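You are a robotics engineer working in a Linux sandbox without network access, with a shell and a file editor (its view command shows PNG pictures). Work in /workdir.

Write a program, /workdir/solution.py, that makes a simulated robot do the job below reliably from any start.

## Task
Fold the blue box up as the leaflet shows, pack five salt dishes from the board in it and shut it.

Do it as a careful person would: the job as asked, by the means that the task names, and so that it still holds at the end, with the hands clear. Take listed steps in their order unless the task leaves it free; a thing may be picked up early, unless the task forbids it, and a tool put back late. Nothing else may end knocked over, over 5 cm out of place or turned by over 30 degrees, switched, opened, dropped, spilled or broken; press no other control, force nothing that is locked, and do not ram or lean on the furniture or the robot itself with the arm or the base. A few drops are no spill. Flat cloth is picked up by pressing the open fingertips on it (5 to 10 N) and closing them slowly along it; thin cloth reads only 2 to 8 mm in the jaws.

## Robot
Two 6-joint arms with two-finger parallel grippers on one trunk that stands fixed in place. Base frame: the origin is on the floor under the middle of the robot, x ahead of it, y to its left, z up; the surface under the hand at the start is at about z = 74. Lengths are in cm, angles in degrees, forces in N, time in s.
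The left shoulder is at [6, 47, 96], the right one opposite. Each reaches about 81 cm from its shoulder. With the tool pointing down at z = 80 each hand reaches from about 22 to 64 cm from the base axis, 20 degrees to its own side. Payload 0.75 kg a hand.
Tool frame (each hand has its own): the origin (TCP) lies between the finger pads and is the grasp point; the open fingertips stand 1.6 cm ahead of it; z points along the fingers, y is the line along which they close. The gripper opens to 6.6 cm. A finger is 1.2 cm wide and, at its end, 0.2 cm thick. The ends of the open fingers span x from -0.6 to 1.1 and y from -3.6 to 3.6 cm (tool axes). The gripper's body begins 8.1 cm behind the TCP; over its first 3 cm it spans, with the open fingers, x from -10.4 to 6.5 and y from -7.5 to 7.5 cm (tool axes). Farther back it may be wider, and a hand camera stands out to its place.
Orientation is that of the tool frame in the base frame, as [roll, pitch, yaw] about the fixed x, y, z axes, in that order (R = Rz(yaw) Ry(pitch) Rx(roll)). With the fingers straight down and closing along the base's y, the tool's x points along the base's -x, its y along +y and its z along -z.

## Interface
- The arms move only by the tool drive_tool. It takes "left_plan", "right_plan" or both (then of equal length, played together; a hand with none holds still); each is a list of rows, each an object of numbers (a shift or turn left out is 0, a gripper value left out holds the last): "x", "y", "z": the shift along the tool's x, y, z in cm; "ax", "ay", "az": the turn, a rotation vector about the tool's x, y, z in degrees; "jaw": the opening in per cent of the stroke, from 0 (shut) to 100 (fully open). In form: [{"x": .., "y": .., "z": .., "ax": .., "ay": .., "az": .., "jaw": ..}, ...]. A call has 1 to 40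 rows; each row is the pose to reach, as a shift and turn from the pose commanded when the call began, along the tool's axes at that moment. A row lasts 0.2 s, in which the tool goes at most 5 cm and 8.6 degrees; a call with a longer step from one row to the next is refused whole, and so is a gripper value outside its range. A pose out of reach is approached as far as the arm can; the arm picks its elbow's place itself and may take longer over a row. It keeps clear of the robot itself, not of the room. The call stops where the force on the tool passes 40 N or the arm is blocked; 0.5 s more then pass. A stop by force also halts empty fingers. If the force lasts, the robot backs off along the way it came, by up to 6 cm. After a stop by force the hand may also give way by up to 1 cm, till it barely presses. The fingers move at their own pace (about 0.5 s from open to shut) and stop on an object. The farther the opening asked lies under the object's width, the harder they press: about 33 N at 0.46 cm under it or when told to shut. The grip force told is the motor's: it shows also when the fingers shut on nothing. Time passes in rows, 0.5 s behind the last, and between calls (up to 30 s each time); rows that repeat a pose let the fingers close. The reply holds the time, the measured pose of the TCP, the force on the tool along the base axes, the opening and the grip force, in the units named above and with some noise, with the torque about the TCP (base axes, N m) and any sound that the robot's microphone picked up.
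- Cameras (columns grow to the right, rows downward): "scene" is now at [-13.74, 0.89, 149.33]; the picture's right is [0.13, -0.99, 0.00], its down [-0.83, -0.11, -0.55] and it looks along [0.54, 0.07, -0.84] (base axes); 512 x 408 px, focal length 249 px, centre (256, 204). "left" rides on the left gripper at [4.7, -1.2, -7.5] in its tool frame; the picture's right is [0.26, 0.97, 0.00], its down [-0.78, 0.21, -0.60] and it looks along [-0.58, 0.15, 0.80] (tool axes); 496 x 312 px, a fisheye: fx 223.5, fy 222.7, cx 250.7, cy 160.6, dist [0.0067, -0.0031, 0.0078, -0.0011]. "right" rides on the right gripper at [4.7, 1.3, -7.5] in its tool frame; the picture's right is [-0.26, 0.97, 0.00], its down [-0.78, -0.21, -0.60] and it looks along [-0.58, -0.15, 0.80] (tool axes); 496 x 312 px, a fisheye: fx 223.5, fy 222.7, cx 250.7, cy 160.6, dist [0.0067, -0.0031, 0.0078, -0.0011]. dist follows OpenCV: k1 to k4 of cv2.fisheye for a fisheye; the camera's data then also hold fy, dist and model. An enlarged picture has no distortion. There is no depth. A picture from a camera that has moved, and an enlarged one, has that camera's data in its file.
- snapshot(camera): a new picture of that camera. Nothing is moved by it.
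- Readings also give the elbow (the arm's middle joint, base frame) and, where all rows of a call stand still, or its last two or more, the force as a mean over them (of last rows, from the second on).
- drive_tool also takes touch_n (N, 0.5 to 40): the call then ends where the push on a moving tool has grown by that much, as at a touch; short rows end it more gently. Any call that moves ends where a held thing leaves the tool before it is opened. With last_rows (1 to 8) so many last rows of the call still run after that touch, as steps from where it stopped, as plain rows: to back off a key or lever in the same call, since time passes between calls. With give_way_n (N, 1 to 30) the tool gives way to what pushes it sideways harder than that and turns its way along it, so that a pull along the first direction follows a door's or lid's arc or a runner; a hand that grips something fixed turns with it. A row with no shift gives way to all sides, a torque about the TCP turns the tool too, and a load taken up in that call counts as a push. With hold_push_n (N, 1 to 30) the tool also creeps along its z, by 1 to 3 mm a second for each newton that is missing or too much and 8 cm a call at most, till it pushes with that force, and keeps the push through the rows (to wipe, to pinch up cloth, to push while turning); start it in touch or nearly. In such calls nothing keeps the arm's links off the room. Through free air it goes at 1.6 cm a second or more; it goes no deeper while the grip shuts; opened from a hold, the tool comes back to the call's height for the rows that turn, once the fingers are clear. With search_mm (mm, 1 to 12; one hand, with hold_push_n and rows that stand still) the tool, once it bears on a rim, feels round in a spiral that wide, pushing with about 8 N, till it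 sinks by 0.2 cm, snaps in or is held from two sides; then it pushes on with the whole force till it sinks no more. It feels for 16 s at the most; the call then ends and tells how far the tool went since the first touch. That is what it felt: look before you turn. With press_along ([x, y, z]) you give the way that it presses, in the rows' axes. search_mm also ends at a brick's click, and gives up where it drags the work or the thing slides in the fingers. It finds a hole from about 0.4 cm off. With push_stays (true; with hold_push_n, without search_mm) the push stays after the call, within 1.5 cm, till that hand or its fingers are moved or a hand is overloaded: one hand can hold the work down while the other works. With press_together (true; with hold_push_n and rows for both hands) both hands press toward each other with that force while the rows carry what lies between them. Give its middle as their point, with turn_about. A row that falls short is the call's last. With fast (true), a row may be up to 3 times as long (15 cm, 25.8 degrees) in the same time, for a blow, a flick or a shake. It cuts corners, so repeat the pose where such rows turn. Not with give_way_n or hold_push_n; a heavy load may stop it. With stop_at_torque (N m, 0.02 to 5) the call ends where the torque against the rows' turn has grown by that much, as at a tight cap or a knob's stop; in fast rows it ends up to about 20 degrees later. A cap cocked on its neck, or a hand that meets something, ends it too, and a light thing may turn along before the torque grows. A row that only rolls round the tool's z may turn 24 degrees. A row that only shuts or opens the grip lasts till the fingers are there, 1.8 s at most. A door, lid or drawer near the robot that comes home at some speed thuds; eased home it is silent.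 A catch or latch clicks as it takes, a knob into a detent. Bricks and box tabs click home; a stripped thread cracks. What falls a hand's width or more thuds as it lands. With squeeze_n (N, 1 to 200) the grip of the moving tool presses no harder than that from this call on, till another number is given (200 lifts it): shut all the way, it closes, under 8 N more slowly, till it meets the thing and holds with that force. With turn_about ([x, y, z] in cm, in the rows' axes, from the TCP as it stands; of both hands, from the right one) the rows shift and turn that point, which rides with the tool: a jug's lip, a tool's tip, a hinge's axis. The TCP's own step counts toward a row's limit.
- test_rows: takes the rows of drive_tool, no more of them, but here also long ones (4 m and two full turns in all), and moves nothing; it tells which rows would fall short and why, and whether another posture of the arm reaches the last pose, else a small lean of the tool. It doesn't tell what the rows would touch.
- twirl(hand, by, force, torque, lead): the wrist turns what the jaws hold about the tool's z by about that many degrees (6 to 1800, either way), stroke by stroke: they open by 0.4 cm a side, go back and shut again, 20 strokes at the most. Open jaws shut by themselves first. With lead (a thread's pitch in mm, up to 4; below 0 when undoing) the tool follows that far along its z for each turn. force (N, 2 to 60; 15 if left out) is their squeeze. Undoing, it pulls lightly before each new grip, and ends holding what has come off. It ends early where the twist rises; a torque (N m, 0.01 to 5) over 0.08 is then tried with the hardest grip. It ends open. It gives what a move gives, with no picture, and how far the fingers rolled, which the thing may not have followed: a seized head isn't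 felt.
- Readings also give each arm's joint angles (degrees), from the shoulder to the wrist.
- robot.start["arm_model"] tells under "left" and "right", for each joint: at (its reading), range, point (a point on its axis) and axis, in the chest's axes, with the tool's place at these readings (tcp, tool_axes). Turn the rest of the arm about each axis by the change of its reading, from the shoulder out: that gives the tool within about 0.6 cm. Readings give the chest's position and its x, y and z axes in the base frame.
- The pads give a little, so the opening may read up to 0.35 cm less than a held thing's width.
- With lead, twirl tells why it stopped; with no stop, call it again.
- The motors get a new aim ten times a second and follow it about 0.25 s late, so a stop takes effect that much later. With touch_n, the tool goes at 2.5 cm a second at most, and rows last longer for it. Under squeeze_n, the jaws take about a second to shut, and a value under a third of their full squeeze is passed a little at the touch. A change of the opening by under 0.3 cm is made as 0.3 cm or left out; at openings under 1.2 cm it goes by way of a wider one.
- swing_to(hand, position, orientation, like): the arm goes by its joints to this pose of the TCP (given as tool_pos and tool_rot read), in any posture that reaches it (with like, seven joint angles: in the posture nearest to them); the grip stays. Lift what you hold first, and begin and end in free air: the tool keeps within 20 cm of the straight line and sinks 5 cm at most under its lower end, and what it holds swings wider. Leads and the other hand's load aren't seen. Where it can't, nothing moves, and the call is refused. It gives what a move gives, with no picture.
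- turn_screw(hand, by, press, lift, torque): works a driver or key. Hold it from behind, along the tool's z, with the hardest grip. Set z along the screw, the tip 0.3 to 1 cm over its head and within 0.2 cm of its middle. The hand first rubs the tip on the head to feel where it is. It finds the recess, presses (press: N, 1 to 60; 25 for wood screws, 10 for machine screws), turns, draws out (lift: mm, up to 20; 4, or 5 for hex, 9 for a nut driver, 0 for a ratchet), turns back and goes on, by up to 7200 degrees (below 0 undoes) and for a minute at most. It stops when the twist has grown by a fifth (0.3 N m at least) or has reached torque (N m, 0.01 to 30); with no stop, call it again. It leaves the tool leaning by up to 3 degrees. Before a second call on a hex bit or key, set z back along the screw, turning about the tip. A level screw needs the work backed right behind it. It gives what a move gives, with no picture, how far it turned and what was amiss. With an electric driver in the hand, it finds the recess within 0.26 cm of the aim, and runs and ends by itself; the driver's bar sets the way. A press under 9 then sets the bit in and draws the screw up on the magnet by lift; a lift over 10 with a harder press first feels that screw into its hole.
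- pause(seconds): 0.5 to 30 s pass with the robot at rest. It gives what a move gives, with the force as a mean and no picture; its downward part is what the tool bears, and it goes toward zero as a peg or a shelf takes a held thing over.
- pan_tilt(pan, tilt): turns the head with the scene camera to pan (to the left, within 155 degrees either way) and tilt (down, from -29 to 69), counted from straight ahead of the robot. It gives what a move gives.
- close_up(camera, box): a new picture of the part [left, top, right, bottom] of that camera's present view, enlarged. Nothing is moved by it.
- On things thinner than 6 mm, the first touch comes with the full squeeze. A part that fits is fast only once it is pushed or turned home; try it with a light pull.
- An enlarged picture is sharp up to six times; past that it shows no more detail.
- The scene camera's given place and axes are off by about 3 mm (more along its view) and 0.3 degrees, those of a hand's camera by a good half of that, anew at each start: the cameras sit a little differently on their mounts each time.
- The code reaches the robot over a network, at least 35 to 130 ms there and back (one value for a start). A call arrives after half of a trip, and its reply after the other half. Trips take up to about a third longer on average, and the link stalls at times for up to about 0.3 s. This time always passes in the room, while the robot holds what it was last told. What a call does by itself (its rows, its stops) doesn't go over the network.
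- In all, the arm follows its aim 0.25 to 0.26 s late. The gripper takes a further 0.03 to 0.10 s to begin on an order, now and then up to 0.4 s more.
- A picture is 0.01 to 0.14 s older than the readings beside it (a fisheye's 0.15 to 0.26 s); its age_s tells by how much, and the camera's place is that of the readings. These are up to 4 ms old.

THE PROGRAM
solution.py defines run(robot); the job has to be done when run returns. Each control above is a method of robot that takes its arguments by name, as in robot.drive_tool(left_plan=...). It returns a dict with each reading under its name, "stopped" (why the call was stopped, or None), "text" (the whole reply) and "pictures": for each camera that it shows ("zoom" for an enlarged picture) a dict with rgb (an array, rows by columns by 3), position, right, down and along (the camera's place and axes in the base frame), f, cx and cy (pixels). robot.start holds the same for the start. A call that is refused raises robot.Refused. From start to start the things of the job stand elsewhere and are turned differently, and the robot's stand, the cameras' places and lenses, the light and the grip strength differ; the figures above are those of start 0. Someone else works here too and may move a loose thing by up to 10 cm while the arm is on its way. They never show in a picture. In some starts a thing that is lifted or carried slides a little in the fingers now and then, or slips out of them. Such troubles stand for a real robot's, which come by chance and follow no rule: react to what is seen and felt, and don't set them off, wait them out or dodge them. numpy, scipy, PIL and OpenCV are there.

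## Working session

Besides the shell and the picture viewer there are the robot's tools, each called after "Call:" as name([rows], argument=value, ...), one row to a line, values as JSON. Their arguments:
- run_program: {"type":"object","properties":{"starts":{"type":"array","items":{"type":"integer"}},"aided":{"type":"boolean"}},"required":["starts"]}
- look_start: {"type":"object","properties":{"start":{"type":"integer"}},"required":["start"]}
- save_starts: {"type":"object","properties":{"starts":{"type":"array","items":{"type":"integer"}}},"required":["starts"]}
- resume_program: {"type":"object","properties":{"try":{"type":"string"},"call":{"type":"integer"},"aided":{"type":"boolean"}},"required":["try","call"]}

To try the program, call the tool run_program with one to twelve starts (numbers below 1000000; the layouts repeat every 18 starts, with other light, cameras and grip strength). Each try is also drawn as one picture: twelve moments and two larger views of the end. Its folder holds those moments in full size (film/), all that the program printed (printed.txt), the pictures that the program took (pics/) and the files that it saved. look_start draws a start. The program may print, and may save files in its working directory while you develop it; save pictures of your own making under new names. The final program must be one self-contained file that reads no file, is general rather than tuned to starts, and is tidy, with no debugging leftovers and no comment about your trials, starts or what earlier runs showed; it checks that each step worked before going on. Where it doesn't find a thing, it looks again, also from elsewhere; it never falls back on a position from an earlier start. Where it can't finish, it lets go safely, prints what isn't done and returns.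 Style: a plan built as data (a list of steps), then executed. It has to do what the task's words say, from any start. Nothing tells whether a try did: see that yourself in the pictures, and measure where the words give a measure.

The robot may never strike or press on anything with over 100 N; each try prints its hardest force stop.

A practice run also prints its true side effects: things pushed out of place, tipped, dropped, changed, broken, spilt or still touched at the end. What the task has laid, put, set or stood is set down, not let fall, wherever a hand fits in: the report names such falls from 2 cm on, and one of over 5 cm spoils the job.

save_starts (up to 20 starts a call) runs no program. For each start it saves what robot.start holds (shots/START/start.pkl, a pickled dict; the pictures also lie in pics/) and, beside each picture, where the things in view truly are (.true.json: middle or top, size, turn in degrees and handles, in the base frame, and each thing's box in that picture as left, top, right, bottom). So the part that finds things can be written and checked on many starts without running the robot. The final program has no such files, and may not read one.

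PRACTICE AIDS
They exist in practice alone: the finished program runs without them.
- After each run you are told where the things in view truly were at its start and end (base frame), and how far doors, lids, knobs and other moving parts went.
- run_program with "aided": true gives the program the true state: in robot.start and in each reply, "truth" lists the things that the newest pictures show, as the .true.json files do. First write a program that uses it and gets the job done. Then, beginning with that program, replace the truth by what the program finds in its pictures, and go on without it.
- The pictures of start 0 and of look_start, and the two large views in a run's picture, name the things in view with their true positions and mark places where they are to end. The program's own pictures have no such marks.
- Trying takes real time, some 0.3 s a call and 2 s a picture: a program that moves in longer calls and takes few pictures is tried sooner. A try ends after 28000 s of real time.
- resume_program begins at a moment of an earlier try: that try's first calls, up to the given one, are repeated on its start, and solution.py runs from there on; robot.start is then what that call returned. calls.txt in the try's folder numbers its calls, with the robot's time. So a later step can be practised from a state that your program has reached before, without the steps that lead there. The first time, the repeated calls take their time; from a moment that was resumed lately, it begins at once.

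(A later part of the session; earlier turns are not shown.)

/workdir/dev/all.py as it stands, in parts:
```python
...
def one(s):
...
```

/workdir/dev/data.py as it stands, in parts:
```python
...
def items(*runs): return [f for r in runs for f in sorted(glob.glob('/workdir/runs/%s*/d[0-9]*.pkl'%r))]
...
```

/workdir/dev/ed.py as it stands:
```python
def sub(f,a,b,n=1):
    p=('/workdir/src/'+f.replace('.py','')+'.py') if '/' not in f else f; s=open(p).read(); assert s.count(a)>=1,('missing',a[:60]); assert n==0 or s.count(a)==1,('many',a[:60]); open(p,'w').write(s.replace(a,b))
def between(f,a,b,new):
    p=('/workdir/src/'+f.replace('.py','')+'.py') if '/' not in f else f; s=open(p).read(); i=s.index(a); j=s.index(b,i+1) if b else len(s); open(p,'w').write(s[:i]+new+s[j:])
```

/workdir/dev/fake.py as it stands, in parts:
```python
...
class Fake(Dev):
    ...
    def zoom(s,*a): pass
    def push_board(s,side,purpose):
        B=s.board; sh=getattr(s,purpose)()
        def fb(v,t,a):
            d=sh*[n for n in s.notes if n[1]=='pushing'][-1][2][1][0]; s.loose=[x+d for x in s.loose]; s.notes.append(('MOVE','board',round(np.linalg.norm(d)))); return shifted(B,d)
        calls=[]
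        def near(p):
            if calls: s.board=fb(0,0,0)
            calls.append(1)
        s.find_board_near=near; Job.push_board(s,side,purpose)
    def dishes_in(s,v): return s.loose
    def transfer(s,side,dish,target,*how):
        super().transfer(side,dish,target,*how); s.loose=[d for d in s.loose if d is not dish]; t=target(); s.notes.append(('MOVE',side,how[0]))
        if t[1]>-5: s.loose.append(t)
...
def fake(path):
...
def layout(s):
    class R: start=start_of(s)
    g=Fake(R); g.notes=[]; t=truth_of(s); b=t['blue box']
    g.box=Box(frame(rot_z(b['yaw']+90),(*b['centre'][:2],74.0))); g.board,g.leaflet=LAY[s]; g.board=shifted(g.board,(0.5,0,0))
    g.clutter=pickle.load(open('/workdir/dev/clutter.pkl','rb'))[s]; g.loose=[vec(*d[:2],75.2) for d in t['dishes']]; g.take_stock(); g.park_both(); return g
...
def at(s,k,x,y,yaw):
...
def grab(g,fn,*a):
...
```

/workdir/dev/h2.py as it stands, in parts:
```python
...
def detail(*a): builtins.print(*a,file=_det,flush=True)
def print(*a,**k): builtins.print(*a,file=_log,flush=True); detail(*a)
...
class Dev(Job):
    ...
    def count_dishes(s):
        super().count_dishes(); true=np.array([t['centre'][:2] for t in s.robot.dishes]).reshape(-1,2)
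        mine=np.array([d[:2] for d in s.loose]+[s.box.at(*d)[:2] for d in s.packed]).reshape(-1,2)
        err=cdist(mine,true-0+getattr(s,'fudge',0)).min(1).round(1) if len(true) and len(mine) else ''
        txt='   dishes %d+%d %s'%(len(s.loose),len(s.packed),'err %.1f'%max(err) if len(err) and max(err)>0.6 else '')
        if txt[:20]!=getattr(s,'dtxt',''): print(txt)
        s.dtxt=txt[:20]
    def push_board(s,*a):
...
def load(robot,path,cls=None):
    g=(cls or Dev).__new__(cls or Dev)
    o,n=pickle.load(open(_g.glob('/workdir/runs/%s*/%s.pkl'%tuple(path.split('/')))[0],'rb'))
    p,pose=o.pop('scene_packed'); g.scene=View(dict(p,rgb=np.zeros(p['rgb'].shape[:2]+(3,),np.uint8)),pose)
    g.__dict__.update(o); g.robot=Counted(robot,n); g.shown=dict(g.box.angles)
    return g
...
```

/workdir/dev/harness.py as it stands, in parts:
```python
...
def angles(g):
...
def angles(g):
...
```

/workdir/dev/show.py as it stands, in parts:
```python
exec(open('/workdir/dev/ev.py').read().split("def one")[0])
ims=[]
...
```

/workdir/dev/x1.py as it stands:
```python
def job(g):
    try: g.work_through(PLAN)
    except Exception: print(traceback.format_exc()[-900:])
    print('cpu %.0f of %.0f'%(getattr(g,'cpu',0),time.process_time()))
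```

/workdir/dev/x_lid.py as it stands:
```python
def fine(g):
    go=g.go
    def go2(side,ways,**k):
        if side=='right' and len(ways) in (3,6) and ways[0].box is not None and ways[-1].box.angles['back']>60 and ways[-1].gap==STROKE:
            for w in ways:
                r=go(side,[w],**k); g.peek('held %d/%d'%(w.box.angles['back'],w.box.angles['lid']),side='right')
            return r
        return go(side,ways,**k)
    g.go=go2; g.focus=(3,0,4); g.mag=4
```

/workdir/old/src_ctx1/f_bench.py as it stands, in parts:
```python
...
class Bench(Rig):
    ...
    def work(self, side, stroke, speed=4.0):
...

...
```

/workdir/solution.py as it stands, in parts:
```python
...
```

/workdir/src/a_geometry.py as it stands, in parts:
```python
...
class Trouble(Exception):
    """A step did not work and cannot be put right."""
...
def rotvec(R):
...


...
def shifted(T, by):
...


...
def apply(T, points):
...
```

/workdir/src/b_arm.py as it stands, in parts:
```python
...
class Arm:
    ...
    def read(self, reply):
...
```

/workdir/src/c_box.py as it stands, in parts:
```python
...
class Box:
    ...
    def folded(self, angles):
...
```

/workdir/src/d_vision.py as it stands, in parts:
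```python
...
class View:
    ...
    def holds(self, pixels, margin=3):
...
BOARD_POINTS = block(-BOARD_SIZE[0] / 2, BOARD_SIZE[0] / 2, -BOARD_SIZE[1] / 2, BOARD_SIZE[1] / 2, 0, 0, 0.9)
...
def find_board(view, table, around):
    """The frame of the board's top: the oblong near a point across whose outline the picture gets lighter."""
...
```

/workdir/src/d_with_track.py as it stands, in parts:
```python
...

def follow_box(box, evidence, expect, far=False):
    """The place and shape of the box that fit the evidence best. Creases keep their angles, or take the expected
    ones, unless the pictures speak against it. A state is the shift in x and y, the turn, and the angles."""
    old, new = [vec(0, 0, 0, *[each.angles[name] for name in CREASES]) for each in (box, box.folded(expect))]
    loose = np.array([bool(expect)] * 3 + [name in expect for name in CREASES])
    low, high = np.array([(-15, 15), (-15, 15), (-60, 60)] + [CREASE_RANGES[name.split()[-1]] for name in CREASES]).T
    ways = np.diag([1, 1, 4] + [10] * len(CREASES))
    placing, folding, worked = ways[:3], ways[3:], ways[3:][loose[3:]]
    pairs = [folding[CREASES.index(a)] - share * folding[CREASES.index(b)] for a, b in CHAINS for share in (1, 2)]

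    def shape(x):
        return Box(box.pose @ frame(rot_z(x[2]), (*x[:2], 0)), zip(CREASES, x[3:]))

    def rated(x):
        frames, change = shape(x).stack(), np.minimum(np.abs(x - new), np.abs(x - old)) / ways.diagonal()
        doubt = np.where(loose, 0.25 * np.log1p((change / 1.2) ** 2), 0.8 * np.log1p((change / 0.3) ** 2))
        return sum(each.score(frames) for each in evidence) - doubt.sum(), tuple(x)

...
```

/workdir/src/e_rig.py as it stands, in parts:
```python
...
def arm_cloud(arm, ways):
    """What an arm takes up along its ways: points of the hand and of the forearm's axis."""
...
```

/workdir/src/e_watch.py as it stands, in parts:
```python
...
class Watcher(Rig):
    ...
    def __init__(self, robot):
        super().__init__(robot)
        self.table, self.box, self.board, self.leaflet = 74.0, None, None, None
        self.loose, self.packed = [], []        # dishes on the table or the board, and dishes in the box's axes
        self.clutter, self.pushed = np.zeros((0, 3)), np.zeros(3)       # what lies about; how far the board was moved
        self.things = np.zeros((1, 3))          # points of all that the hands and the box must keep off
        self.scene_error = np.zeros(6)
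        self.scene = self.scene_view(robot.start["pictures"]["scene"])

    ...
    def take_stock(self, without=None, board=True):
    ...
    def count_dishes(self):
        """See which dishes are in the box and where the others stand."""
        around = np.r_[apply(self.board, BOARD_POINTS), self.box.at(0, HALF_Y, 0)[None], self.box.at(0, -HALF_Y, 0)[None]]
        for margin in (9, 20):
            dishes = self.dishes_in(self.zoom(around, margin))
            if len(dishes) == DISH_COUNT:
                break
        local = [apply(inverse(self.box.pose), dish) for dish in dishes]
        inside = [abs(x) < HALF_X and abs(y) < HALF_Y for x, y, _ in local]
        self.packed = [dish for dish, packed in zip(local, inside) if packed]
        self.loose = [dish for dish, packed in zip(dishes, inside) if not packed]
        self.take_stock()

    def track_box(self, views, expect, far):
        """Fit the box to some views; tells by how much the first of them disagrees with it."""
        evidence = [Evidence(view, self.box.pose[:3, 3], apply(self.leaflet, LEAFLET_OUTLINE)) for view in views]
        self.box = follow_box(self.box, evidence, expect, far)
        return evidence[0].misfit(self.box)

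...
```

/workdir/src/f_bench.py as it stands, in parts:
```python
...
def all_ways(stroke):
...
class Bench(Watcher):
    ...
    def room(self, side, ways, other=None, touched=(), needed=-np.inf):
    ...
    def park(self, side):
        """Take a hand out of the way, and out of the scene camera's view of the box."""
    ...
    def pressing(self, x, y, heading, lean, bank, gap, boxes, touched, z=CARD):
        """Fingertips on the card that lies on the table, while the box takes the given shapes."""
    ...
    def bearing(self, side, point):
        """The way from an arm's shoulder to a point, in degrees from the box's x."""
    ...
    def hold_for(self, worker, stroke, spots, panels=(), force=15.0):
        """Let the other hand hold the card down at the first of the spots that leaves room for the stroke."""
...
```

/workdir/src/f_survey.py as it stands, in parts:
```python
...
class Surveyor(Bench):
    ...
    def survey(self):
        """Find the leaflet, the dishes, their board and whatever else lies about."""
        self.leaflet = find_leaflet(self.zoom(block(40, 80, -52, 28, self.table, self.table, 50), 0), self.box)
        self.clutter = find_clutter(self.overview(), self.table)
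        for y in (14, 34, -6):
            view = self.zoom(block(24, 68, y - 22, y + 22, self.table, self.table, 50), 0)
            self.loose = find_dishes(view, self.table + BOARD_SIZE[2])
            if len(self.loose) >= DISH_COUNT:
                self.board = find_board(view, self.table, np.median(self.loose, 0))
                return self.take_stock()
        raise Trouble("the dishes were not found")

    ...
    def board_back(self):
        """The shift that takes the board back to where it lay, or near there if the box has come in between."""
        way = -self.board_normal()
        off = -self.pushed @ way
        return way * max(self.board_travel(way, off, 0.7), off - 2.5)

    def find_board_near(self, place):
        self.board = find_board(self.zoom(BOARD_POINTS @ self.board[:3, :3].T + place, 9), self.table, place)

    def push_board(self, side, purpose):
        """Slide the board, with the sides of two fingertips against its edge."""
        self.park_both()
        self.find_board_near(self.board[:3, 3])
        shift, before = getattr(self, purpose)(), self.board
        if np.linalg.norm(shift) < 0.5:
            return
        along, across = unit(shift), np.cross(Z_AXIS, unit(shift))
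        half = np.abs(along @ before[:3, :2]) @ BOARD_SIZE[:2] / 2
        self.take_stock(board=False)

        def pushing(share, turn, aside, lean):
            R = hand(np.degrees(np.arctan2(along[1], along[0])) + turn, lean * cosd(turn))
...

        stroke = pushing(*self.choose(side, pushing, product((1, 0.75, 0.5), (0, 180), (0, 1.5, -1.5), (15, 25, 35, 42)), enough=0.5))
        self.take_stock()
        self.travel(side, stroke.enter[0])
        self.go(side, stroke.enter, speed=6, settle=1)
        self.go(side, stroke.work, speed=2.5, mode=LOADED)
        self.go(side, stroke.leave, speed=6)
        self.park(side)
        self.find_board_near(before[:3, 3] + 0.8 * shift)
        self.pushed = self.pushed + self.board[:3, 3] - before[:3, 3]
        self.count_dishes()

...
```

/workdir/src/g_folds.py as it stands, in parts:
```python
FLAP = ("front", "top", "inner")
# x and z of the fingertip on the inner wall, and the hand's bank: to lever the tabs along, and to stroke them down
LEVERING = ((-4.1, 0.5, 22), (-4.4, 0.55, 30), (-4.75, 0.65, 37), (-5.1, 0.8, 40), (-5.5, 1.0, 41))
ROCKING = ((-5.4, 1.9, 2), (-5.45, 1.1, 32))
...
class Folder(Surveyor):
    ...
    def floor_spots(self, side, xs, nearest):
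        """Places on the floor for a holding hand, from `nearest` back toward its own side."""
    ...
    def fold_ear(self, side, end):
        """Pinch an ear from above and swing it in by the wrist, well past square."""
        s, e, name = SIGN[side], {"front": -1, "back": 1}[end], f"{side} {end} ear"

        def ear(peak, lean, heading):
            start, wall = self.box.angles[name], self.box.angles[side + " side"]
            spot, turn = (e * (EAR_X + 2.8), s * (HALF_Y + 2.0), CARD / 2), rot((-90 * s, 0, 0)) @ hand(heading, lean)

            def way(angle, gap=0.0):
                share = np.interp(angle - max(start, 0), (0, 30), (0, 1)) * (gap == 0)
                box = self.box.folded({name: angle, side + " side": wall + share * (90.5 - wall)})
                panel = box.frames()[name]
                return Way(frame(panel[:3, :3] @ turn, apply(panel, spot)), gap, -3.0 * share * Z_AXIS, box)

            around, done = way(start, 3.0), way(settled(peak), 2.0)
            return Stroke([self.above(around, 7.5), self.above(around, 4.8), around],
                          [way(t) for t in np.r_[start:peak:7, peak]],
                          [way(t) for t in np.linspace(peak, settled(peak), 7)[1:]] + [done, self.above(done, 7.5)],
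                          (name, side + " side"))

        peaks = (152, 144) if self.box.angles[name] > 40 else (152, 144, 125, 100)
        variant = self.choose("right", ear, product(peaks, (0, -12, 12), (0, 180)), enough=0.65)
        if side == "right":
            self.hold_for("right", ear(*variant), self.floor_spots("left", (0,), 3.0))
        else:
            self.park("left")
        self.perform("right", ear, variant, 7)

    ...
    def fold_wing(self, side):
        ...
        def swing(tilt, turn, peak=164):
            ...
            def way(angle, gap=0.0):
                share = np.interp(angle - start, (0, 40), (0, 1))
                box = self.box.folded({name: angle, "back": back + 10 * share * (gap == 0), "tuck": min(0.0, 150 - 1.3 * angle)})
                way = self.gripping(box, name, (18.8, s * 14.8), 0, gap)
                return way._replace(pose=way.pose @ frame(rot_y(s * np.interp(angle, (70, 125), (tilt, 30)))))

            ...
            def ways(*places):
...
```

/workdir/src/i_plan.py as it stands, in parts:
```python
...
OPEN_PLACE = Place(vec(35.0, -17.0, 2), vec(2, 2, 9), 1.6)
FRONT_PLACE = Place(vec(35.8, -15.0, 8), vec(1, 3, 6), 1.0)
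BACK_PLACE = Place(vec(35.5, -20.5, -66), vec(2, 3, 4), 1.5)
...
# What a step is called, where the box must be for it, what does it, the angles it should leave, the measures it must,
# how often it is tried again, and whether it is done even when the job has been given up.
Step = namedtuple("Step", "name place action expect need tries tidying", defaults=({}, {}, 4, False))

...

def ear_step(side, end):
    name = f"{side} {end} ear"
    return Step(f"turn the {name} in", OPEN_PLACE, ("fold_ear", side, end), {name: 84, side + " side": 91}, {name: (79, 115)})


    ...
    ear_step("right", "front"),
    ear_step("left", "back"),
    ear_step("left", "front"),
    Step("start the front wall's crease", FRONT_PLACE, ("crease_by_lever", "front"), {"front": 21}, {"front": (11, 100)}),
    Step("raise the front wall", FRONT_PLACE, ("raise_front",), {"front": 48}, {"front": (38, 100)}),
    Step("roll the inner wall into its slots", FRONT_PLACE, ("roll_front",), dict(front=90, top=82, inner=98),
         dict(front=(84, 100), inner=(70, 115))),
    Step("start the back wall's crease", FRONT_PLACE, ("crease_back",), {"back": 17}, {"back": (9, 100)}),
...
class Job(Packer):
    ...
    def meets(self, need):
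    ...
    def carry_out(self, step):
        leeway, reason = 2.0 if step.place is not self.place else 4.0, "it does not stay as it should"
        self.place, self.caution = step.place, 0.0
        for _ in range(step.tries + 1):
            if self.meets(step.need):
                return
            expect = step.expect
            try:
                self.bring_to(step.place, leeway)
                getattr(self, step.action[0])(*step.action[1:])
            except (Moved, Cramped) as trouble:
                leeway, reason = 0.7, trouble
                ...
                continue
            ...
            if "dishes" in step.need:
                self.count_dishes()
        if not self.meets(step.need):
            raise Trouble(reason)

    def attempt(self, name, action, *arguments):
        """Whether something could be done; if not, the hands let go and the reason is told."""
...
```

View /workdir/v/a.png

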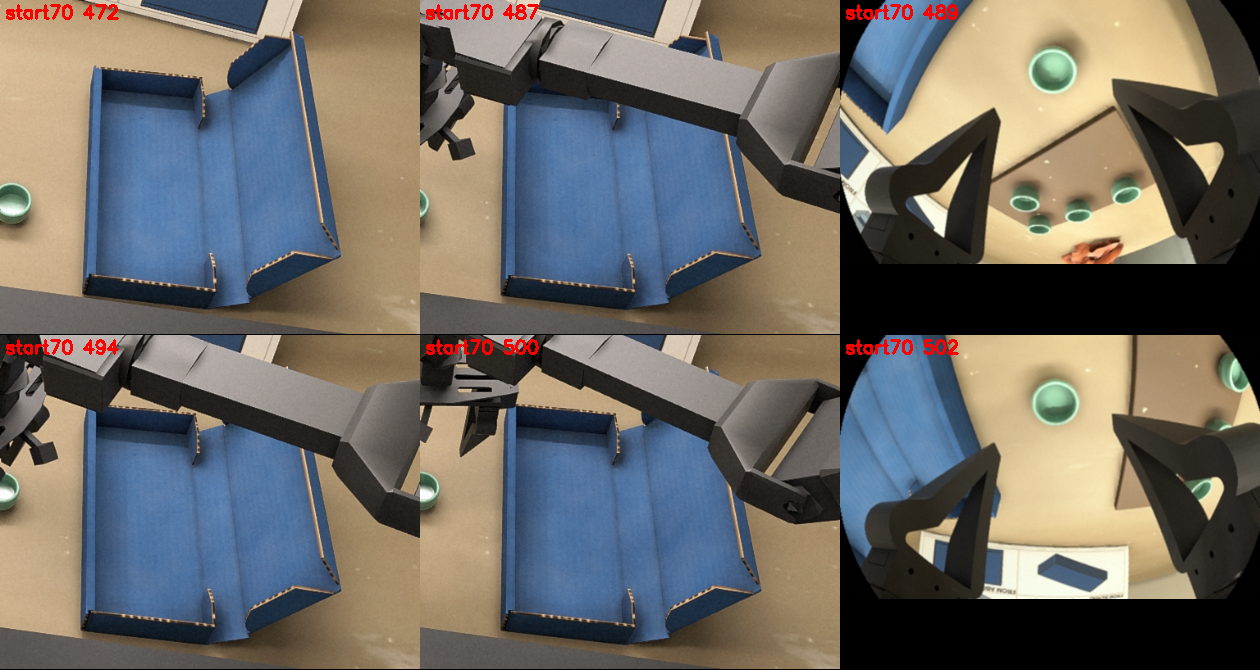

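```bash
cd /workdir; cp -r src old/src_ctx7; export OMP_NUM_THREADS=1 OPENBLAS_NUM_THREADS=1; cat > /tmp/t1.py <<'EOF'
exec(open('/workdir/dev/fake.py').read())
import multiprocessing as mp
def one(pose):
    g=at(0,9,*pose); g.quiet=True; g.leaflet=shifted(g.leaflet,(10,0,0)); g.take_stock()
    ear=grab(g,g.fold_ear,'left','front'); out=[]
    for v in product((152,),(0,-12),(0,)):
        stroke=ear(*v); r0=g.room('right',all_ways(stroke),None,stroke.touched,-0.3)
        if r0<-0.3: continue
        other=arm_cloud(g.arms['right'],all_ways(stroke)[::2]+stroke.work[-1:]); boxes=[w.box for w in stroke.work[::-4]]
        best=(-1,None)
        spots=[(17,12.5),(15,12.5),(17,10),(20,8.5),(13,10)]
        for gap,spot,turn,lean in product((STROKE,3.5),spots,(0,25,-25,50,-50),(24,30,36,42)):
            st=g.pressing(*spot,g.bearing('left',g.box.at(*spot,0))+turn,lean,0,gap,boxes,('floor','front','top','inner','back','lid','left wing','tuck'))
            r=g.room('left',all_ways(st),other,st.touched,best[0])
            if r>best[0]: best=round(float(r),1),(spot,turn,lean,gap)
            if r>=1.5: break
        out.append('%s %.1f %s'%(v[1:],r0,best))
    return '%s '%(pose,)+' | '.join(out) if out else ''
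with mp.Pool(2) as p:
    for r in p.imap(one,list(product((34,35.5,37),(-15,-17,-19),(0,5,10,15)))):
        if r: print(r)
EOF
time python3 /tmp/t1.py
```

```text
(34, -15, 0) (0, 0) 0.7 (1.5, ((17, 12.5), 0, 30, 6.6)) | (-12, 0) 0.5 (1.5, ((17, 12.5), -25, 36, 6.6))
(34, -15, 5) (0, 0) 0.7 (1.5, ((17, 12.5), 0, 24, 6.6)) | (-12, 0) 0.5 (1.5, ((17, 12.5), -25, 30, 6.6))
(34, -15, 10) (0, 0) 0.7 (1.5, ((17, 12.5), 0, 24, 6.6)) | (-12, 0) -0.1 (1.5, ((17, 12.5), -25, 24, 6.6))
(34, -15, 15) (0, 0) 0.1 (1.5, ((17, 12.5), -25, 24, 6.6)) | (-12, 0) -0.1 (1.5, ((17, 12.5), -25, 24, 6.6))
(34, -17, 0) (0, 0) 0.7 (1.5, ((17, 12.5), 0, 36, 6.6)) | (-12, 0) 0.5 (1.2, ((17, 12.5), -25, 42, 3.5))
(34, -17, 5) (0, 0) 0.7 (1.5, ((17, 12.5), 0, 30, 6.6)) | (-12, 0) 0.5 (1.5, ((17, 12.5), -25, 36, 6.6))
(34, -17, 10) (0, 0) 0.7 (1.5, ((17, 12.5), 0, 24, 6.6)) | (-12, 0) -0.1 (1.5, ((17, 12.5), -25, 30, 6.6))
(34, -17, 15) (0, 0) 0.1 (1.5, ((17, 12.5), 0, 24, 6.6)) | (-12, 0) -0.1 (1.5, ((17, 12.5), -25, 24, 6.6))
(34, -19, 0) (0, 0) 0.7 (1.5, ((15, 12.5), -25, 42, 6.6)) | (-12, 0) 0.5 (0.8, ((17, 12.5), -25, 42, 3.5))
(34, -19, 5) (0, 0) 0.7 (1.5, ((17, 12.5), 0, 36, 6.6)) | (-12, 0) 0.5 (1.4, ((17, 12.5), -25, 36, 6.6))
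(34, -19, 10) (0, 0) 0.7 (1.5, ((17, 12.5), 0, 30, 6.6)) | (-12, 0) -0.1 (1.5, ((17, 12.5), -25, 30, 6.6))
(34, -19, 15) (0, 0) 0.1 (1.5, ((17, 12.5), 0, 24, 6.6)) | (-12, 0) -0.1 (1.5, ((17, 12.5), -25, 24, 6.6))
(35.5, -15, 0) (0, 0) 1.5 (1.5, ((17, 12.5), 0, 36, 6.6)) | (-12, 0) 0.9 (1.5, ((17, 12.5), -25, 36, 6.6))
(35.5, -15, 5) (0, 0) 0.9 (1.5, ((17, 12.5), 0, 30, 6.6)) | (-12, 0) 0.5 (1.5, ((17, 12.5), -25, 30, 6.6))
(35.5, -15, 10) (0, 0) 0.7 (1.5, ((17, 12.5), 0, 24, 6.6)) | (-12, 0) 0.5 (1.5, ((17, 12.5), -25, 24, 6.6))
(35.5, -15, 15) (0, 0) 0.7 (1.5, ((17, 12.5), 0, 24, 6.6)) | (-12, 0) 0.2 (1.5, ((17, 12.5), -25, 24, 6.6))
(35.5, -17, 0) (0, 0) 1.5 (1.5, ((17, 12.5), 0, 36, 6.6)) | (-12, 0) 0.9 (1.4, ((17, 12.5), -25, 42, 6.6))
(35.5, -17, 5) (0, 0) 0.9 (1.5, ((17, 12.5), 0, 36, 6.6)) | (-12, 0) 0.5 (1.5, ((17, 12.5), -25, 36, 6.6))
(35.5, -17, 10) (0, 0) 0.7 (1.5, ((17, 12.5), 0, 30, 6.6)) | (-12, 0) 0.5 (1.5, ((17, 12.5), -25, 30, 6.6))
(35.5, -17, 15) (0, 0) 0.7 (1.5, ((17, 12.5), 0, 24, 6.6)) | (-12, 0) 0.2 (1.5, ((17, 12.5), -25, 24, 6.6))
(35.5, -19, 0) (0, 0) 1.5 (1.2, ((15, 12.5), -25, 42, 6.6)) | (-12, 0) 0.9 (0.6, ((15, 12.5), -25, 42, 3.5))
(35.5, -19, 5) (0, 0) 0.9 (1.5, ((17, 12.5), 0, 36, 6.6)) | (-12, 0) 0.5 (1.5, ((17, 12.5), -25, 42, 6.6))
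(35.5, -19, 10) (0, 0) 0.7 (1.5, ((17, 12.5), 0, 30, 6.6)) | (-12, 0) 0.5 (1.5, ((17, 12.5), -25, 36, 6.6))
(35.5, -19, 15) (0, 0) 0.7 (1.5, ((17, 12.5), 0, 24, 6.6)) | (-12, 0) 0.2 (1.5, ((17, 12.5), -25, 30, 6.6))
(37, -15, 0) (0, 0) 1.5 (1.5, ((17, 12.5), 0, 36, 6.6)) | (-12, 0) 1.5 (1.2, ((17, 12.5), -25, 42, 3.5))
(37, -15, 5) (0, 0) 1.5 (1.5, ((17, 12.5), 0, 30, 6.6)) | (-12, 0) 1.0 (1.5, ((17, 12.5), -25, 36, 6.6))
(37, -15, 10) (0, 0) 1.4 (1.5, ((17, 12.5), 0, 24, 6.6)) | (-12, 0) 0.5 (1.5, ((17, 12.5), -25, 30, 6.6))
(37, -15, 15) (0, 0) 0.7 (1.5, ((17, 12.5), 0, 24, 6.6)) | (-12, 0) 0.5 (1.5, ((17, 12.5), -25, 24, 6.6))
(37, -17, 0) (0, 0) 1.5 (1.3, ((15, 12.5), -25, 42, 3.5)) | (-12, 0) 1.5 (0.4, ((15, 12.5), -25, 42, 3.5))
(37, -17, 5) (0, 0) 1.5 (1.5, ((17, 12.5), 0, 36, 6.6)) | (-12, 0) 1.0 (1.2, ((17, 12.5), -25, 42, 6.6))
(37, -17, 10) (0, 0) 1.4 (1.5, ((17, 12.5), 0, 30, 6.6)) | (-12, 0) 0.5 (1.5, ((17, 12.5), -25, 36, 6.6))
(37, -17, 15) (0, 0) 0.7 (1.5, ((17, 12.5), 0, 24, 6.6)) | (-12, 0) 0.5 (1.5, ((17, 12.5), -25, 30, 6.6))
(37, -19, 0) (0, 0) 1.5 (0.5, ((15, 12.5), 0, 36, 3.5)) | (-12, 0) 1.5 (0.1, ((15, 12.5), -25, 42, 6.6))
(37, -19, 5) (0, 0) 1.5 (1.5, ((15, 12.5), -25, 42, 6.6)) | (-12, 0) 1.0 (1.0, ((15, 12.5), -25, 42, 6.6))
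(37, -19, 10) (0, 0) 1.4 (1.5, ((17, 12.5), 0, 36, 6.6)) | (-12, 0) 0.5 (1.3, ((17, 12.5), -25, 36, 3.5))
(37, -19, 15) (0, 0) 0.7 (1.5, ((17, 12.5), 0, 30, 6.6)) | (-12, 0) 0.5 (1.5, ((17, 12.5), -25, 36, 6.6))
real	0m6.590s
user	0m12.216s
sys	0m0.120s
```

```bash
cd /workdir; export OMP_NUM_THREADS=1 OPENBLAS_NUM_THREADS=1; python3 - <<'EOF'
exec(open('/workdir/dev/ed.py').read())
sub('g_folds','''        if side == "right":
            self.hold_for("right", ear(*variant), self.floor_spots("left", (0,), 3.0))
        else:
            self.park("left")
''','''        self.hold_for("right", ear(*variant), *holds[name])
''')
sub('g_folds','''        s, e, name = SIGN[side], {"front": -1, "back": 1}[end], f"{side} {end} ear"
''','''        s, e, name = SIGN[side], {"front": -1, "back": 1}[end], f"{side} {end} ear"
        hold = {"left front ear": ([(17, 12.5), (15, 12.5)], ("lid", "left wing")),
                "left back ear": ([(-11, 8), (-8.5, 8)], FLAP)}.get(name, [self.floor_spots("left", (0,), 3.0)])
''')
sub('g_folds','*holds[name])','*hold)')
sub('g_folds','(18.8, s * 14.8)','(18.8, s * WING_GRIP)')
sub('g_folds','''FLAP = ("front", "top", "inner")
''','''FLAP = ("front", "top", "inner")
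WING_GRIP = 15.15
''')
sub('i_plan','''FRONT_PLACE =''','''EAR_PLACE = Place(vec(36.0, -20.0, -31), vec(2, 3, 4), 1.6)
FRONT_PLACE =''')
sub('i_plan','''def ear_step(side, end):
    name = f"{side} {end} ear"
    return Step(f"turn the {name} in", OPEN_PLACE,''','''def ear_step(side, end, place=OPEN_PLACE):
    name = f"{side} {end} ear"
    return Step(f"turn the {name} in", place,''')
sub('i_plan','''    ear_step("left", "back"),
    ear_step("left", "front"),
''','''    ear_step("left", "front"),
    ear_step("left", "back", EAR_PLACE),
''')
sub('i_plan','''# how often it is tried again, and whether it is done even when the job has been given up.
Step = namedtuple("Step", "name place action expect need tries tidying", defaults=({}, {}, 4, False))''',
'''# the angles that it locks for good, how often it is tried again, and whether it is done even after giving up.
Step = namedtuple("Step", "name place action expect need locks tries tidying", defaults=({}, {}, {}, 4, False))
TRAY = {"front": 89, "top": 88, "inner": 91, "left side": 90.5, "right side": 91, "left front ear": 89, "right front ear": 89}''')
sub('i_plan','''         dict(front=(84, 100), inner=(70, 115))),''','''         dict(front=(84, 100), inner=(70, 115)), locks=TRAY),''')
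sub('i_plan','''            if self.meets(step.need):
                return
            expect''','''            if self.meets(step.need):
                break
            expect''')
sub('i_plan','''            raise Trouble(reason)
''','''            raise Trouble(reason)
        self.box, self.locked = self.box.folded(step.locks), [*self.locked, *step.locks]
''')
sub('e_watch','''        self.clutter, self.pushed = np.zeros((0, 3)), np.zeros(3)       # what lies about; how far the board was moved
''','''        self.clutter = np.zeros((0, 3))         # what else lies about
        self.board_home = None                  # where the board lay at first
        self.locked = []                        # the creases that cannot turn any more
''')
sub('e_watch','follow_box(self.box, evidence, expect, far)','follow_box(self.box, evidence, expect, self.locked, far)')
sub('e_watch','''        """See which dishes are in the box and where the others stand."""
        around = np.r_[apply(self.board, BOARD_POINTS), self.box.at(0, HALF_Y, 0)[None], self.box.at(0, -HALF_Y, 0)[None]]
        for margin in (9, 20):
            dishes = self.dishes_in(self.zoom(around, margin))
''','''        """See where the board lies, which dishes are in the box and where the others stand."""
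        around = np.r_[apply(self.board, BOARD_POINTS), self.box.at(0, HALF_Y, 0)[None], self.box.at(0, -HALF_Y, 0)[None]]
        for margin in (9, 20):
            view = self.zoom(around, margin)
            self.board = find_board(view, self.table, self.board[:3, 3])
            dishes = self.dishes_in(view)
''')
sub('d_with_track','def follow_box(box, evidence, expect, far=False):','def follow_box(box, evidence, expect, locked, far):')
sub('d_with_track','''    placing, folding, worked = ways[:3], ways[3:], ways[3:][loose[3:]]
    pairs = [folding[CREASES.index(a)] - share * folding[CREASES.index(b)] for a, b in CHAINS for share in (1, 2)]
''','''    turns = {name: way for name, way in zip(CREASES, ways[3:]) if name not in locked}
    placing, folding, worked = ways[:3], list(turns.values()), [way for name, way in turns.items() if name in expect]
    pairs = [turns[a] - share * turns[b] for a, b in CHAINS if a in turns for share in (1, 2)]
''')
sub('f_survey','''                self.board = find_board(view, self.table, np.median(self.loose, 0))
''','''                self.board = self.board_home = find_board(view, self.table, np.median(self.loose, 0))
''')
sub('f_survey','off = -self.pushed @ way','off = (self.board_home - self.board)[:3, 3] @ way')
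sub('f_survey','''        self.pushed = self.pushed + self.board[:3, 3] - before[:3, 3]
''','')
sub('f_survey','''        self.find_board_near(before[:3, 3] + 0.8 * shift)
        self.count_dishes()''','''        self.board = shifted(before, 0.8 * shift)
        self.count_dishes()''')
sub('f_survey','''        self.find_board_near(self.board[:3, 3])
''','''        self.count_dishes()
''')
sub('f_survey','''    def find_board_near(self, place):
        self.board = find_board(self.zoom(BOARD_POINTS @ self.board[:3, :3].T + place, 9), self.table, place)

''','')
EOF
grep -n "follow_box\|pushed\|find_board_near" -r src dev/*.py | cut -c1-150; cat dev/lib.py | head -20; sed -n 1,60p src/d_vision.py | grep -n "MAP" ; grep -n "def match_shape" -A22 src/d_vision.py
```

```text
src/d_with_track.py:93:def follow_box(box, evidence, expect, locked, far):
src/e_watch.py:76:        self.box = follow_box(self.box, evidence, expect, self.locked, far)
dev/ev.py:16:    E=evid(d,int(opt.get('nv',9 if ex else 1))); b=follow_box(prior,E,ex); mf=E[0].misfit(b)
dev/ev.py:17:    if mf>14: print('far',d['id'],round(mf)); b=follow_box(b,E,ex,True)
dev/ev.py:18:    if apart(b.pose,prior.pose)[0]>2.5: b=follow_box(b,E,ex)
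dev/fake.py:36:        s.find_board_near=near; Job.push_board(s,side,purpose)
dev/show.py:4:    d=item(f); E=evid(d,int(opt.get('nv',9))); b=follow_box(d['prior'],E,d['expect'] or {})
import glob, glob as _g
for _f in sorted(_g.glob('/workdir/src/[a-y]_*.py')): exec(compile(open(_f).read(),_f,'exec'))
import pickle, json, sys, time
np.set_printoptions(suppress=True,precision=2,linewidth=200)
def sheet(ims,cols,scale=1.0):
    h=max(i.shape[0] for i in ims); w=max(i.shape[1] for i in ims)
    rows=(len(ims)+cols-1)//cols
    o=np.zeros((rows*h,cols*w,3),np.uint8)
    for k,i in enumerate(ims):
        o[k//cols*h:k//cols*h+i.shape[0],k%cols*w:k%cols*w+i.shape[1]]=i
    if scale!=1: o=cv2.resize(o,None,fx=scale,fy=scale,interpolation=cv2.INTER_AREA if scale<1 else cv2.INTER_CUBIC)
    return o
def truth_of(s):
    th={'dishes':[]}
    for c in ['scene','left','right']:
        for t in json.load(open(f'/workdir/shots/{s}/pics/000_{c}.true.json'))['things']:
            if t['name']=='salt dish':
                if t['centre'] not in th['dishes']: th['dishes'].append(t['centre'])
            else: th[t['name']]=t
    return th
181:def match_shape(evidence, inside, yaws, rim, allowed=1.0):
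182-    """Where a shape covers the most evidence and the band around it the least: the mean evidence, and its frame."""
183-    u, v = np.meshgrid(*[np.arange(-30, 30, CELL)] * 2, indexing="ij")
184-    padded, best = np.pad(evidence, len(u) // 2), (-np.inf, None)
185-    for yaw in yaws:
186-        shape = inside(cosd(yaw) * u + sind(yaw) * v, cosd(yaw) * v - sind(yaw) * u).astype(np.float32)
187-        band = cv2.dilate(shape, np.ones((2 * rim + 1,) * 2)) - shape
188-        template = shape / shape.sum() - band / max(band.sum(), 1)
189-        score = cv2.matchTemplate(padded, template, cv2.TM_CCORR)[:-1, :-1] * allowed
190-        cell = np.unravel_index(score.argmax(), score.shape)
191-        if score[cell] > best[0]:
192-            best = score[cell], frame(rot_z(yaw), (*MAP[cell], 0))
193-    return best
194-
195-
196-def find_blank(view, table):
197-    """The flat blank, roughly."""
198-    def blank(x, y):
199-        return np.any([on_panel(name, np.c_[x.ravel(), y.ravel()]) for name in PANELS], 0).reshape(x.shape)
200-
201-    score, pose = match_shape(top_view(view, view.card * 1.0 - view.ground, table + CARD), blank, range(-90, 90, 2), 3)
202-    return Box(shifted(pose, table * Z_AXIS)) if score > 0.7 else None
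203-
```

```bash
cd /workdir; export OMP_NUM_THREADS=1 OPENBLAS_NUM_THREADS=1; python3 - <<'EOF'
import re
p='/workdir/dev/fake.py'; t=open(p).read()
a=t.index("        calls=[]\n"); b=t.index("    def dishes_in")
t=t[:a]+'''        calls=[]
        def near():
            if calls: s.board=fb(0,0,0)
            calls.append(1); s.take_stock()
        s.count_dishes=near
        try: Job.push_board(s,side,purpose)
        finally: del s.count_dishes
'''+t[b:]
t=t.replace("g.board=shifted(g.board,(0.5,0,0))","g.board=g.board_home=shifted(g.board,(0.5,0,0))")
open(p,'w').write(t)
p='/workdir/dev/h2.py'; t=open(p).read()
t=t.replace("    g.__dict__.update(o);","    g.locked=list(TRAY) if o['box'].angles['back']>8 else []; g.board_home=shifted(o['board'],-o.get('pushed',0))\n    g.__dict__.update(o);")
t=t.replace("        if txt[:20]!=getattr","        b=s.robot.T.get('board')\n        if b:\n            e=np.linalg.norm(s.board[:2,3]-getattr(s,'fudge',0)-b['centre'][:2]); y=abs((rotvec(s.board[:3,:3])[2]-b.get('yaw',0)+90)%180-90); detail('   board err %.1f %.0f'%(e,y))\n            if e>1 or y>4: print('   BOARD ERR %.1f %.0f'%(e,y))\n        if txt[:20]!=getattr")
open(p,'w').write(t)
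p='/workdir/dev/ev.py'; t=open(p).read()
t=t.replace("follow_box(prior,E,ex)","follow_box(prior,E,ex,[],False)").replace("follow_box(b,E,ex,True)","follow_box(b,E,ex,[],True)").replace("follow_box(b,E,ex)","follow_box(b,E,ex,[],False)")
open(p,'w').write(t)
EOF
time python3 dev/all.py 2>&1 | cut -c1-420
```

```text
== 0 (29.3 -13.0 -12) [1] (34.0 -17.0 -12) [3] (35.0 -17.0 2) [9] (34.5 -19.5 -31) [10] (35.8 -14.0 8) [14] (35.5 -20.5 -66) [15] (35.5 -13.5 -88)
== 1 (31.0 -17.6 9) [1] (34.0 -17.0 9) [8] r ear 0.4 [9] (35.5 -20.0 -31) [10] (35.8 -15.0 8) [14] (35.5 -20.5 -66) [15] (35.5 -13.5 -88)
== 2 (36.1 -12.8 14) [1] (34.0 -17.0 14) [3] (35.0 -17.0 2) [9] (36.0 -20.0 -31) [10] (35.8 -15.0 8) [14] (35.5 -20.5 -66) [15] (35.5 -13.5 -88) [18] r41 
== 3 (32.8 -27.5 19) [0] b8  [1] (33.0 -18.5 19) [3] (35.0 -17.0 2) [9] (36.0 -20.0 -31) [10] (35.8 -16.5 4) [14] (35.5 -20.5 -66) [15] (35.5 -13.5 -88) [24] b8 
== 4 (42.7 -26.0 13) [0] b8  [1] (34.0 -19.0 13) [3] (35.0 -17.0 2) [9] (36.0 -20.0 -31) [10] (35.8 -17.0 8) l pin 0.3 [14] (35.5 -20.5 -66) [15] (35.5 -13.5 -88) [24] b8 
== 5 (34.4 -12.7 21) [1] (34.0 -17.0 21) [3] (35.0 -17.0 2) [9] (35.0 -20.0 -31) [10] (35.8 -15.0 8) [14] (35.5 -20.5 -66) [15] (35.5 -13.5 -88)
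== 6 (30.4 -13.4 -2) [1] (34.0 -17.0 -2) [9] (36.0 -20.0 -31) [10] (35.8 -16.5 8) [14] (35.5 -20.5 -66) [15] (35.5 -13.5 -88)
== 7 (38.5 -24.3 -15) [0] b3  [1] (34.0 -17.0 -15) [3] (35.0 -17.0 2) [9] (36.0 -20.0 -31) [10] (35.8 -16.5 8) [14] (35.5 -20.5 -66) [15] (35.5 -13.5 -88) [19] r41  [24] b3 
== 8 (35.4 -13.8 4) [1] (34.0 -17.0 4) [9] (36.0 -20.0 -31) [10] (35.8 -15.0 8) [14] (35.5 -20.5 -66) [15] (35.5 -13.5 -88) [18] r41 
== 9 (32.1 -18.4 -25) [0] b3  [3] (34.5 -17.0 2) [9] (35.5 -20.5 -31) [10] (35.3 -17.5 8) l pin 0.3 [14] (35.5 -20.5 -66) [15] (35.5 -13.5 -88) [19] r41  [24] b3 
== 10 (33.1 -27.0 -20) [0] b5  [1] (33.0 -20.0 -20) [3] (35.0 -19.5 -2) [9] (34.5 -19.5 -31) [10] (35.3 -18.0 -0) [14] (35.5 -20.5 -66) [15] (35.5 -13.5 -88) [24] b5 
== 11 (37.2 -20.8 -8) [1] (34.0 -17.0 -8) [3] (35.0 -17.0 2) [9] (36.0 -20.0 -31) [10] (35.8 -17.0 8) l pin 0.3 [14] (35.5 -20.5 -66) [15] (35.5 -13.5 -88)
== 12 (34.4 -23.1 -29) [0] b3  [1] (34.0 -19.0 -29) [3] (35.0 -17.0 2) [4] l overbend 0.2 [9] (36.0 -20.0 -31) [10] (35.8 -17.0 8) l pin 0.3 [14] (35.5 -20.5 -66) [15] (35.5 -13.5 -88) [24] b3 
== 13 (32.9 -14.4 28) [1] (34.0 -17.0 28) [3] (34.5 -17.0 2) [9] (34.0 -18.5 -31) [10] (34.8 -14.0 8) [14] (35.5 -20.5 -66) [15] (35.5 -13.5 -88)
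== 14 (39.1 -23.1 -7) [0] b4  [1] (34.0 -17.0 -7) [3] (35.0 -17.0 2) [9] (36.0 -20.0 -31) [10] (35.8 -17.0 8) l pin 0.3 [14] (35.5 -20.5 -66) [15] (35.5 -13.5 -88) [19] r41  [24] b4 
== 15 (37.0 -18.2 -15) [1] (34.0 -18.0 -15) [3] (35.0 -17.5 2) [9] (35.5 -20.0 -31) [10] (35.8 -15.0 8) [14] (35.5 -20.5 -66) [15] (35.5 -13.5 -88)
== 16 (32.9 -14.2 -13) [1] (33.5 -17.0 -13) [3] (33.0 -16.5 -2) [9] (32.0 -17.0 -31) [10] (33.8 -11.0 -0) l pin 0.3 [14] (35.0 -20.5 -66) [15] (35.5 -13.5 -88) [19] r41 
== 17 (32.8 -13.0 -15) [1] (34.0 -17.0 -15) [3] (35.0 -17.0 2) [9] (36.0 -20.0 -31) [10] (35.8 -15.0 8) [14] (35.5 -20.5 -66) [15] (35.5 -13.5 -88) [18] l take 0.4 [19] l take 0.4 [20] l take 0.4
real	1m21.525s
user	2m39.234s
sys	0m0.133s
```

```bash
cd /workdir && ls && wc -l src/* && cp dev/full.py solution.py && cat dev/full.py | head -80
```

```text
detail.txt
dev
log.txt
old
pics
runs
shots
solution.py
src
start0
v
   101 src/a_geometry.py
   144 src/b_arm.py
   117 src/c_box.py
    62 src/c_hand.py
   300 src/d_vision.py
   137 src/d_with_track.py
   158 src/e_rig.py
    90 src/e_watch.py
   203 src/f_bench.py
   161 src/f_survey.py
   468 src/g_folds.py
   118 src/h_pack.py
     6 src/head.txt
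   136 src/i_plan.py
  2201 total
import sys; sys.path.insert(0,'/workdir/dev')
from h2 import *
exec(open('/workdir/dev/x1.py').read())
def run(robot):
    g=fresh(robot); g.held=False
    job(g)
```

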